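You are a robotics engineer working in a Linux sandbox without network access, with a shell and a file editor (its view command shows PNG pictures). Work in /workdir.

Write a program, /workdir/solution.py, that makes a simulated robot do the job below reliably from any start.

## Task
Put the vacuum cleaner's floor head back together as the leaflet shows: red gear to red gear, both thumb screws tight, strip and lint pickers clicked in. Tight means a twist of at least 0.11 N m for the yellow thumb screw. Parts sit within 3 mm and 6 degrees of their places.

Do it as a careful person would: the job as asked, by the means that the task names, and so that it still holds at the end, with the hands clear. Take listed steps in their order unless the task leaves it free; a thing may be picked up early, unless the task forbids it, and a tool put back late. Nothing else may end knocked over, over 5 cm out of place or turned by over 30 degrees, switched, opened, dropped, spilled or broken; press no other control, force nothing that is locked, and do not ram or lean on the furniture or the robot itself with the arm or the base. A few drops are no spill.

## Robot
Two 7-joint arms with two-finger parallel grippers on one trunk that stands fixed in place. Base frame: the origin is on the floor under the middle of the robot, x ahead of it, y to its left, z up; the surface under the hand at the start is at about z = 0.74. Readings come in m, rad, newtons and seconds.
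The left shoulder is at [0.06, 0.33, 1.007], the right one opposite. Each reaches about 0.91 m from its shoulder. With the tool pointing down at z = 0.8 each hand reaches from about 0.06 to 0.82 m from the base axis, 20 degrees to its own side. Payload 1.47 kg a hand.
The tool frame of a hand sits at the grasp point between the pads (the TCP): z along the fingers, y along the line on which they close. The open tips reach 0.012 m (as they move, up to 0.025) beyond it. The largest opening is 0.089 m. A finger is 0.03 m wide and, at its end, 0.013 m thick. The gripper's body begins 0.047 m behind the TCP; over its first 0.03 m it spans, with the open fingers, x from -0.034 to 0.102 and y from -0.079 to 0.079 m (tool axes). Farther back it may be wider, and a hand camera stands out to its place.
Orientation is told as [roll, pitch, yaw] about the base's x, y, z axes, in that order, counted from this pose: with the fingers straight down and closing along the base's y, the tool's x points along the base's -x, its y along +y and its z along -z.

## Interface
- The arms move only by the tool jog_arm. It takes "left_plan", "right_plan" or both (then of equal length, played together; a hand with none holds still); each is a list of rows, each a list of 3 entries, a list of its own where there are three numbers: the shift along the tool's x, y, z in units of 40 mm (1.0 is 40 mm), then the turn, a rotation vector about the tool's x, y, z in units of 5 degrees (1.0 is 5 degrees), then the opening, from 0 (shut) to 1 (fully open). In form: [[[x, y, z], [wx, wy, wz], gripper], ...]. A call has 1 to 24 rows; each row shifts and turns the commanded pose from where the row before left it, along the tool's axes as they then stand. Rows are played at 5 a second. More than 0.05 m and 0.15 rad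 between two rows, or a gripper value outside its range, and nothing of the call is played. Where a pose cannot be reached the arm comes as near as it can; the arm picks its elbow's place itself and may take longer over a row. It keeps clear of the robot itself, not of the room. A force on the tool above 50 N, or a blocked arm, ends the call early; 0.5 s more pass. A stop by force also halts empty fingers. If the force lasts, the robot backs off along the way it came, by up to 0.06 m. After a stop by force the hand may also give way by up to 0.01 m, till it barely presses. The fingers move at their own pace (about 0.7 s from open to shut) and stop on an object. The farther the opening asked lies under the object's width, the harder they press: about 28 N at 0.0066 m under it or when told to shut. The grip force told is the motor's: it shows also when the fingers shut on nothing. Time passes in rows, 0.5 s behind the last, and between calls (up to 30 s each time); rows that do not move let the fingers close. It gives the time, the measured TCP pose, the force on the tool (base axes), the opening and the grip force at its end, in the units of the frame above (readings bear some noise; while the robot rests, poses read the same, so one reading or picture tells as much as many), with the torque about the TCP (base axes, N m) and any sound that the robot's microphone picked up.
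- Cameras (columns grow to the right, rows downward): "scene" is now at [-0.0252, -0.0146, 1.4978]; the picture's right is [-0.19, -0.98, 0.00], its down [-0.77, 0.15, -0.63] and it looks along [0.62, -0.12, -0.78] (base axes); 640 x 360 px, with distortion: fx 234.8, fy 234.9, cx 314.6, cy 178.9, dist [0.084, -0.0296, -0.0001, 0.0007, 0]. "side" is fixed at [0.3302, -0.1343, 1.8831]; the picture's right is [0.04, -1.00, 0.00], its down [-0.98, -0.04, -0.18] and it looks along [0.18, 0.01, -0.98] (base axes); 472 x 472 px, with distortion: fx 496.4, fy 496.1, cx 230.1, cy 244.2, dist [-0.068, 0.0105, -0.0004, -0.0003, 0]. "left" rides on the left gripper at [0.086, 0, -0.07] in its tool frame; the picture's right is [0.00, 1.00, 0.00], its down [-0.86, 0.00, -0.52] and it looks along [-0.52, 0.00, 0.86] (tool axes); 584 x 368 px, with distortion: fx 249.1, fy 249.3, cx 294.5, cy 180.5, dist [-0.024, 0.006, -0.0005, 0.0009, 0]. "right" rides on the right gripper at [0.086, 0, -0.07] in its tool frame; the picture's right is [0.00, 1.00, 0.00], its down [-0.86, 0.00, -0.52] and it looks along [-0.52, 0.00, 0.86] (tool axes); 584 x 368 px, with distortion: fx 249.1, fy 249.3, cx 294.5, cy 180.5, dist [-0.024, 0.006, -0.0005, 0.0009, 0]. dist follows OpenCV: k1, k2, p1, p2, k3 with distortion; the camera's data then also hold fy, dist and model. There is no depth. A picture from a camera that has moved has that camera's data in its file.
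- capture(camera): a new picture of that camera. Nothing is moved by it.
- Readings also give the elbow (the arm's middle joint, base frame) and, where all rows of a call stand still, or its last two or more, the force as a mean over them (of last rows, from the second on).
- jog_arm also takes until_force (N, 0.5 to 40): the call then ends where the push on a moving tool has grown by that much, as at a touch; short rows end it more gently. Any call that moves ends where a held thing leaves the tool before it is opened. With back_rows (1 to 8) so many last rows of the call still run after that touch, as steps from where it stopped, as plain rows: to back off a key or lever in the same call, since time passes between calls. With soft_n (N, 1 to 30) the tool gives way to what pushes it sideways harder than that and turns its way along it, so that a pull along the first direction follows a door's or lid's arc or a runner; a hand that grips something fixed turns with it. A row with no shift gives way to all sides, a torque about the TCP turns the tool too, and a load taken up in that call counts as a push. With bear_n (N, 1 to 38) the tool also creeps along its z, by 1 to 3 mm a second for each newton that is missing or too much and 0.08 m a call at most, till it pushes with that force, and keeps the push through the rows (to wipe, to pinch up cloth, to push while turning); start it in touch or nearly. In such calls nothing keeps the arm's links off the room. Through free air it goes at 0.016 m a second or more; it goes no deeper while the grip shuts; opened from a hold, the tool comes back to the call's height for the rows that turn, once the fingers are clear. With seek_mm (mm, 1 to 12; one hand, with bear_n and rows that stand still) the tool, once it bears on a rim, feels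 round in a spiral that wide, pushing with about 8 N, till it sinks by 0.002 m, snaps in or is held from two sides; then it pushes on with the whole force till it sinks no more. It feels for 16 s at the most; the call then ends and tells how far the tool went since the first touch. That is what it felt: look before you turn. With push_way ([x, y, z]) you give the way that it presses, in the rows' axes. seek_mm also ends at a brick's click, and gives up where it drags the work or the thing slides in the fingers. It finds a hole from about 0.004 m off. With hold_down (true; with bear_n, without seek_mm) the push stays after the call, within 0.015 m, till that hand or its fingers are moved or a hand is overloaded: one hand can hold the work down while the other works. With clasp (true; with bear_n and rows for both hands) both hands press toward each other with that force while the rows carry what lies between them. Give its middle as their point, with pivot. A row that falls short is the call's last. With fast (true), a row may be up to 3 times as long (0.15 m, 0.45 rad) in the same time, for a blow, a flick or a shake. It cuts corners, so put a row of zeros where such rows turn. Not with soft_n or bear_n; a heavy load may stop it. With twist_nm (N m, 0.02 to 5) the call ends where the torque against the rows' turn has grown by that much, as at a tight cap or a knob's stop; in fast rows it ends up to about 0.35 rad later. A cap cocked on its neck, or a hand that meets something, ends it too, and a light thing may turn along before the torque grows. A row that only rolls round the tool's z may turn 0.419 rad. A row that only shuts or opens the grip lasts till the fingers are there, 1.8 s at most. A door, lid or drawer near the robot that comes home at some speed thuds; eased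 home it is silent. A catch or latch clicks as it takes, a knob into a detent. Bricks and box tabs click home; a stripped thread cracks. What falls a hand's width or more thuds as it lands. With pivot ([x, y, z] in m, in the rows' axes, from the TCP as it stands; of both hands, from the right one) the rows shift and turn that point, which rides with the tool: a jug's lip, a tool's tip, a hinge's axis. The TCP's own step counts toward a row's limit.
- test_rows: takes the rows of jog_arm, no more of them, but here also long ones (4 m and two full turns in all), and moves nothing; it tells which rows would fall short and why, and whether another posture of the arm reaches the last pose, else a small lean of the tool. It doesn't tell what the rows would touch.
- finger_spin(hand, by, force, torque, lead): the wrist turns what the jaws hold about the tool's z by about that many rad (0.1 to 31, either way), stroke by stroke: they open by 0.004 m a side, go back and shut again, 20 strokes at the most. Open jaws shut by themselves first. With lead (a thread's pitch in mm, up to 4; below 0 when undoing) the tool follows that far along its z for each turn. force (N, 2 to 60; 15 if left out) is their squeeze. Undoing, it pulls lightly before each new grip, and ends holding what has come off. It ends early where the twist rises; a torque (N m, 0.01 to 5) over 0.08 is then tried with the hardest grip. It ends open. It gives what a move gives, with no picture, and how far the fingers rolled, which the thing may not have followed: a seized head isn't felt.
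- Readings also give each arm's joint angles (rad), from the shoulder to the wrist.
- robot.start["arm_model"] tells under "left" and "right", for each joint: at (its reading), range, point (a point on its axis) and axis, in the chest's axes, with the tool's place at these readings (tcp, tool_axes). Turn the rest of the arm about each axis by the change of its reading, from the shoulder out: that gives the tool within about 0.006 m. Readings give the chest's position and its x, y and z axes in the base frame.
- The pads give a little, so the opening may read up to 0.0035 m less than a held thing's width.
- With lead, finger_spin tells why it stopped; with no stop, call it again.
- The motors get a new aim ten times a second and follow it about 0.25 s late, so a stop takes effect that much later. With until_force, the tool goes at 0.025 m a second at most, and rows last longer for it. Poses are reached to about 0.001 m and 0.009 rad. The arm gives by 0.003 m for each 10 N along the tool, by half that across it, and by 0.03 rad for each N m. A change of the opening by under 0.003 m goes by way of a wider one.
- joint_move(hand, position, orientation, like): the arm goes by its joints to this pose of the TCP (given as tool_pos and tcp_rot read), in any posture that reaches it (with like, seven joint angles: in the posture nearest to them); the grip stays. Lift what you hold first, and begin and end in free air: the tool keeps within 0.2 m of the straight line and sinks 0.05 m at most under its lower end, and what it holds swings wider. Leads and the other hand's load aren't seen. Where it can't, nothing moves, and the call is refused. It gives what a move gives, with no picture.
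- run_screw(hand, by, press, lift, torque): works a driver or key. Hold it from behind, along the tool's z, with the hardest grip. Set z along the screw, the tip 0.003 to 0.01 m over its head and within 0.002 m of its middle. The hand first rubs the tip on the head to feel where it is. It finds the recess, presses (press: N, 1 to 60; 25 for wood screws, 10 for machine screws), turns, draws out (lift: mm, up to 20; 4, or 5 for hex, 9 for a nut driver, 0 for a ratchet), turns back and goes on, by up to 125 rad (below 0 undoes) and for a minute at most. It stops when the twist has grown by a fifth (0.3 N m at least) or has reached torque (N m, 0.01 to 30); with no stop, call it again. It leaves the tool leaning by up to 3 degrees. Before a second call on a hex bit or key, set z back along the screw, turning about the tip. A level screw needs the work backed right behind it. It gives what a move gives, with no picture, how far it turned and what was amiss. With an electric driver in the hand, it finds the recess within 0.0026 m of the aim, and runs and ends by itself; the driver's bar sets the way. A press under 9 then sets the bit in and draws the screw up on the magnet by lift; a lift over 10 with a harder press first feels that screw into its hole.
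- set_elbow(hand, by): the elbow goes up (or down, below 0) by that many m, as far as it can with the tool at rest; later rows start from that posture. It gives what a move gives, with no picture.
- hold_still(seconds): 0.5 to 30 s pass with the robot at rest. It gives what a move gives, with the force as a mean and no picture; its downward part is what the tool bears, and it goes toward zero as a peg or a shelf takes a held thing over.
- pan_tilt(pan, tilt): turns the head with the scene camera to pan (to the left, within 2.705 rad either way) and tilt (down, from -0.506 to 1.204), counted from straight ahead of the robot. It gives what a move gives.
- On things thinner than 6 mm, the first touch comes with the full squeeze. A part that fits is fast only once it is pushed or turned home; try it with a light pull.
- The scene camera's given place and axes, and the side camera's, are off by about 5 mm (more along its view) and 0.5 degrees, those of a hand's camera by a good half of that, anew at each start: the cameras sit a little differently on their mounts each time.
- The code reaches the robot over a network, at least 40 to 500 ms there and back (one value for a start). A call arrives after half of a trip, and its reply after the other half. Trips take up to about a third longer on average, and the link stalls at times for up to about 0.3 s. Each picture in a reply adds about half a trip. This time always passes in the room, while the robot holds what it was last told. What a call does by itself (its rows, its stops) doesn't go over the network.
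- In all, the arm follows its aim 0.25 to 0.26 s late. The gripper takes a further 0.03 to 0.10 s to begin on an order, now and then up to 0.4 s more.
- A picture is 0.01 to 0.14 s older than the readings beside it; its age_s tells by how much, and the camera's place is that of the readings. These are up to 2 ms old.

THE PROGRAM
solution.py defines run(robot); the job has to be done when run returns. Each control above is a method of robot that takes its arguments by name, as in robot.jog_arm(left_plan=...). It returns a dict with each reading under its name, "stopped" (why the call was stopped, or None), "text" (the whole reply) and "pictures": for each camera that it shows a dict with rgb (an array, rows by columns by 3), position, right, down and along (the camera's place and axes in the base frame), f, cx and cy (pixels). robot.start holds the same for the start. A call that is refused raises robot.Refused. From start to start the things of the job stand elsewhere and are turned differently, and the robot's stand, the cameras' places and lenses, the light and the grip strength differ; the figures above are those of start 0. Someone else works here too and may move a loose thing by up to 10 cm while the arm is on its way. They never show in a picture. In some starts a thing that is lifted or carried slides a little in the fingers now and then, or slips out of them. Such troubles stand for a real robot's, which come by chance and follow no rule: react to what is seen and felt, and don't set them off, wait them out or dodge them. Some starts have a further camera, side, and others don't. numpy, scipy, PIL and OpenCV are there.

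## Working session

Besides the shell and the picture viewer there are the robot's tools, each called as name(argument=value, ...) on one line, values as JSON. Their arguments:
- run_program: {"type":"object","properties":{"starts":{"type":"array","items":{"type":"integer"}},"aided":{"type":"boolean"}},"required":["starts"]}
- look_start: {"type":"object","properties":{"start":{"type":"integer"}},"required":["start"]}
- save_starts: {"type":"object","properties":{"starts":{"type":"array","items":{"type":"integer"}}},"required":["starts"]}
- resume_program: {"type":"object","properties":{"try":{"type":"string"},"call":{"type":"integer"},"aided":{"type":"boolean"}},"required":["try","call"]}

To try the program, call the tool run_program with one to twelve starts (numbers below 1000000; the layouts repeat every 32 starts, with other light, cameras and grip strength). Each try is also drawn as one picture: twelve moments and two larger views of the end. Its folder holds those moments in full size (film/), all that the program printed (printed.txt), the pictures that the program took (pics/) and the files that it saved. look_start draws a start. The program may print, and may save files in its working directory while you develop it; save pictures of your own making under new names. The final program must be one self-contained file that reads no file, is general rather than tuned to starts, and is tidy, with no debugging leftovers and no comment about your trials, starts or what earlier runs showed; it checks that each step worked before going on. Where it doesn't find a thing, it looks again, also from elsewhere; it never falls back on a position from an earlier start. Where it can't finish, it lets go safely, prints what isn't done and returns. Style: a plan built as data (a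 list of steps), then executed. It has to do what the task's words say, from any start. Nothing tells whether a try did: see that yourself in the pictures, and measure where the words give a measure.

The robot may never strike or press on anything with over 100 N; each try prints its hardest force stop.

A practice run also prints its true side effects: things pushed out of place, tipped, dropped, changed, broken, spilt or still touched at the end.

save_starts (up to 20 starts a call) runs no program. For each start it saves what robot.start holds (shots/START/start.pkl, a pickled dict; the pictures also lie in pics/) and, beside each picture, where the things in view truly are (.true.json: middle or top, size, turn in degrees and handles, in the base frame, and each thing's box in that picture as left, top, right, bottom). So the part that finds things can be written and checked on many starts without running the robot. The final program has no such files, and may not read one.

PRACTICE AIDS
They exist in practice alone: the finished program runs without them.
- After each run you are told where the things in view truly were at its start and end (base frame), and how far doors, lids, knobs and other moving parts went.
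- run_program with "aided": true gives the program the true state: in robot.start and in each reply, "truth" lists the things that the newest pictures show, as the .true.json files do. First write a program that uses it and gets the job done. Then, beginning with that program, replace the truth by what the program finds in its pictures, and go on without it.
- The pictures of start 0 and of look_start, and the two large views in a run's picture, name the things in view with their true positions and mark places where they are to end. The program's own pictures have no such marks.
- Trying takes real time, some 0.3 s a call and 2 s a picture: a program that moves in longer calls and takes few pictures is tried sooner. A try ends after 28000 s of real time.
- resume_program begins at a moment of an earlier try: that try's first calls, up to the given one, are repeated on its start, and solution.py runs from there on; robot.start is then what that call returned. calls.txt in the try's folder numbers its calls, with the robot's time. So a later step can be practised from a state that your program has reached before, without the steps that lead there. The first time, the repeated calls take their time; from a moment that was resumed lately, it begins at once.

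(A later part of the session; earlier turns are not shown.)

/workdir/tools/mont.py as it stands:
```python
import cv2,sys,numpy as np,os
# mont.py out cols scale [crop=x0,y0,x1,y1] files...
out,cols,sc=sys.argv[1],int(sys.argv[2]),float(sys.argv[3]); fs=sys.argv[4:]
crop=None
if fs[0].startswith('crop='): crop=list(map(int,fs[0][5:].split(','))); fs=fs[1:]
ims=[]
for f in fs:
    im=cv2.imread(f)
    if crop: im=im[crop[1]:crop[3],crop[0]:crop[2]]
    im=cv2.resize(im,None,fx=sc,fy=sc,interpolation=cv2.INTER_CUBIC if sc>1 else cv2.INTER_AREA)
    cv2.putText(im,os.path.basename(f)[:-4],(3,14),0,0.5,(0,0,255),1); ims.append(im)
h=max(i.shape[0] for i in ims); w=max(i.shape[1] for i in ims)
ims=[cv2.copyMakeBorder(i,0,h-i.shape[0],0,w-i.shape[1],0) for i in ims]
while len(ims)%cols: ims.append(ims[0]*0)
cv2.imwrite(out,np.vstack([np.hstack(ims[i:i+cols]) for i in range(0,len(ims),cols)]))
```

```bash
cd /workdir && ls -la runs/013_start0/pics | head -30; cat runs/013_start0/printed.txt | cut -c1-400 | head -30; df -h . | tail -1; du -sh runs; cat runs/013_start0/pics/*right.json | head -c 900; python3 tools/mont.py view/a.png 3 0.8 shots/{1,4,7,12,18,27}/pics/000_scene.png
```

```text
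total 2832
drwxr-xr-x 2 agent agent   4096 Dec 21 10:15 .
drwxr-xr-x 4 agent agent   4096 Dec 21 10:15 ..
-rw-r--r-- 1 agent agent    272 Jan  1  1970 000_left.json
-rw-r--r-- 1 agent agent 275899 Jan  1  1970 000_left.png
-rw-r--r-- 1 agent agent    272 Jan  1  1970 000_right.json
-rw-r--r-- 1 agent agent 295592 Jan  1  1970 000_right.png
-rw-r--r-- 1 agent agent    279 Jan  1  1970 000_scene.json
-rw-r--r-- 1 agent agent 315902 Jan  1  1970 000_scene.png
-rw-r--r-- 1 agent agent    277 Jan  1  1970 000_side.json
-rw-r--r-- 1 agent agent 296119 Jan  1  1970 000_side.png
-rw-r--r-- 1 agent agent    275 Jan  1  1970 007_right.json
-rw-r--r-- 1 agent agent 276449 Jan  1  1970 007_right.png
-rw-r--r-- 1 agent agent    275 Jan  1  1970 011_right.json
-rw-r--r-- 1 agent agent 293136 Jan  1  1970 011_right.png
-rw-r--r-- 1 agent agent    269 Jan  1  1970 016_right.json
-rw-r--r-- 1 agent agent 276576 Jan  1  1970 016_right.png
-rw-r--r-- 1 agent agent    271 Jan  1  1970 021_left.json
-rw-r--r-- 1 agent agent 268141 Jan  1  1970 021_left.png
-rw-r--r-- 1 agent agent    267 Jan  1  1970 026_left.json
-rw-r--r-- 1 agent agent 273326 Jan  1  1970 026_left.png
-rw-r--r-- 1 agent agent    271 Jan  1  1970 030_left.json
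-rw-r--r-- 1 agent agent 256291 Jan  1  1970 030_left.png
True
True
True
True
True
True
/dev/vda        252G  1.9G   80G   3% /
367M	runs
{"position": [0.5148, -0.2595, 1.0671], "right": [-0.0004, 1.0, 0.0013], "down": [0.855, -0.0004, 0.5185], "along": [0.5185, 0.0012, -0.855], "f": 249.1, "cx": 294.5, "cy": 180.5, "fy": 249.3, "dist": [-0.024, 0.006, -0.0005, 0.0009, 0], "model": "radial", "age_s": 0.019}{"position": [0.4401, -0.1207, 1.1117], "right": [-0.0003, 1.0, -0.0012], "down": [0.9782, 0.0006, 0.2074], "along": [0.2074, -0.0011, -0.9782], "f": 249.1, "cx": 294.5, "cy": 180.5, "fy": 249.3, "dist": [-0.024, 0.006, -0.0005, 0.0009, 0], "model": "radial", "age_s": 0.027}{"position": [0.4896, -0.1486, 1.0695], "right": [0.0012, 1.0, -0.0001], "down": [0.8193, -0.0009, 0.5732], "along": [0.5732, -0.0007, -0.8193], "f": 249.1, "cx": 294.5, "cy": 180.5, "fy": 249.3, "dist": [-0.024, 0.006, -0.0005, 0.0009, 0], "model": "radial", "age_s": 0.041}{"position": [0.4809, -0.4996, 1.1116], "right": [-0.0013, 1.0, 0.0062], "down
```

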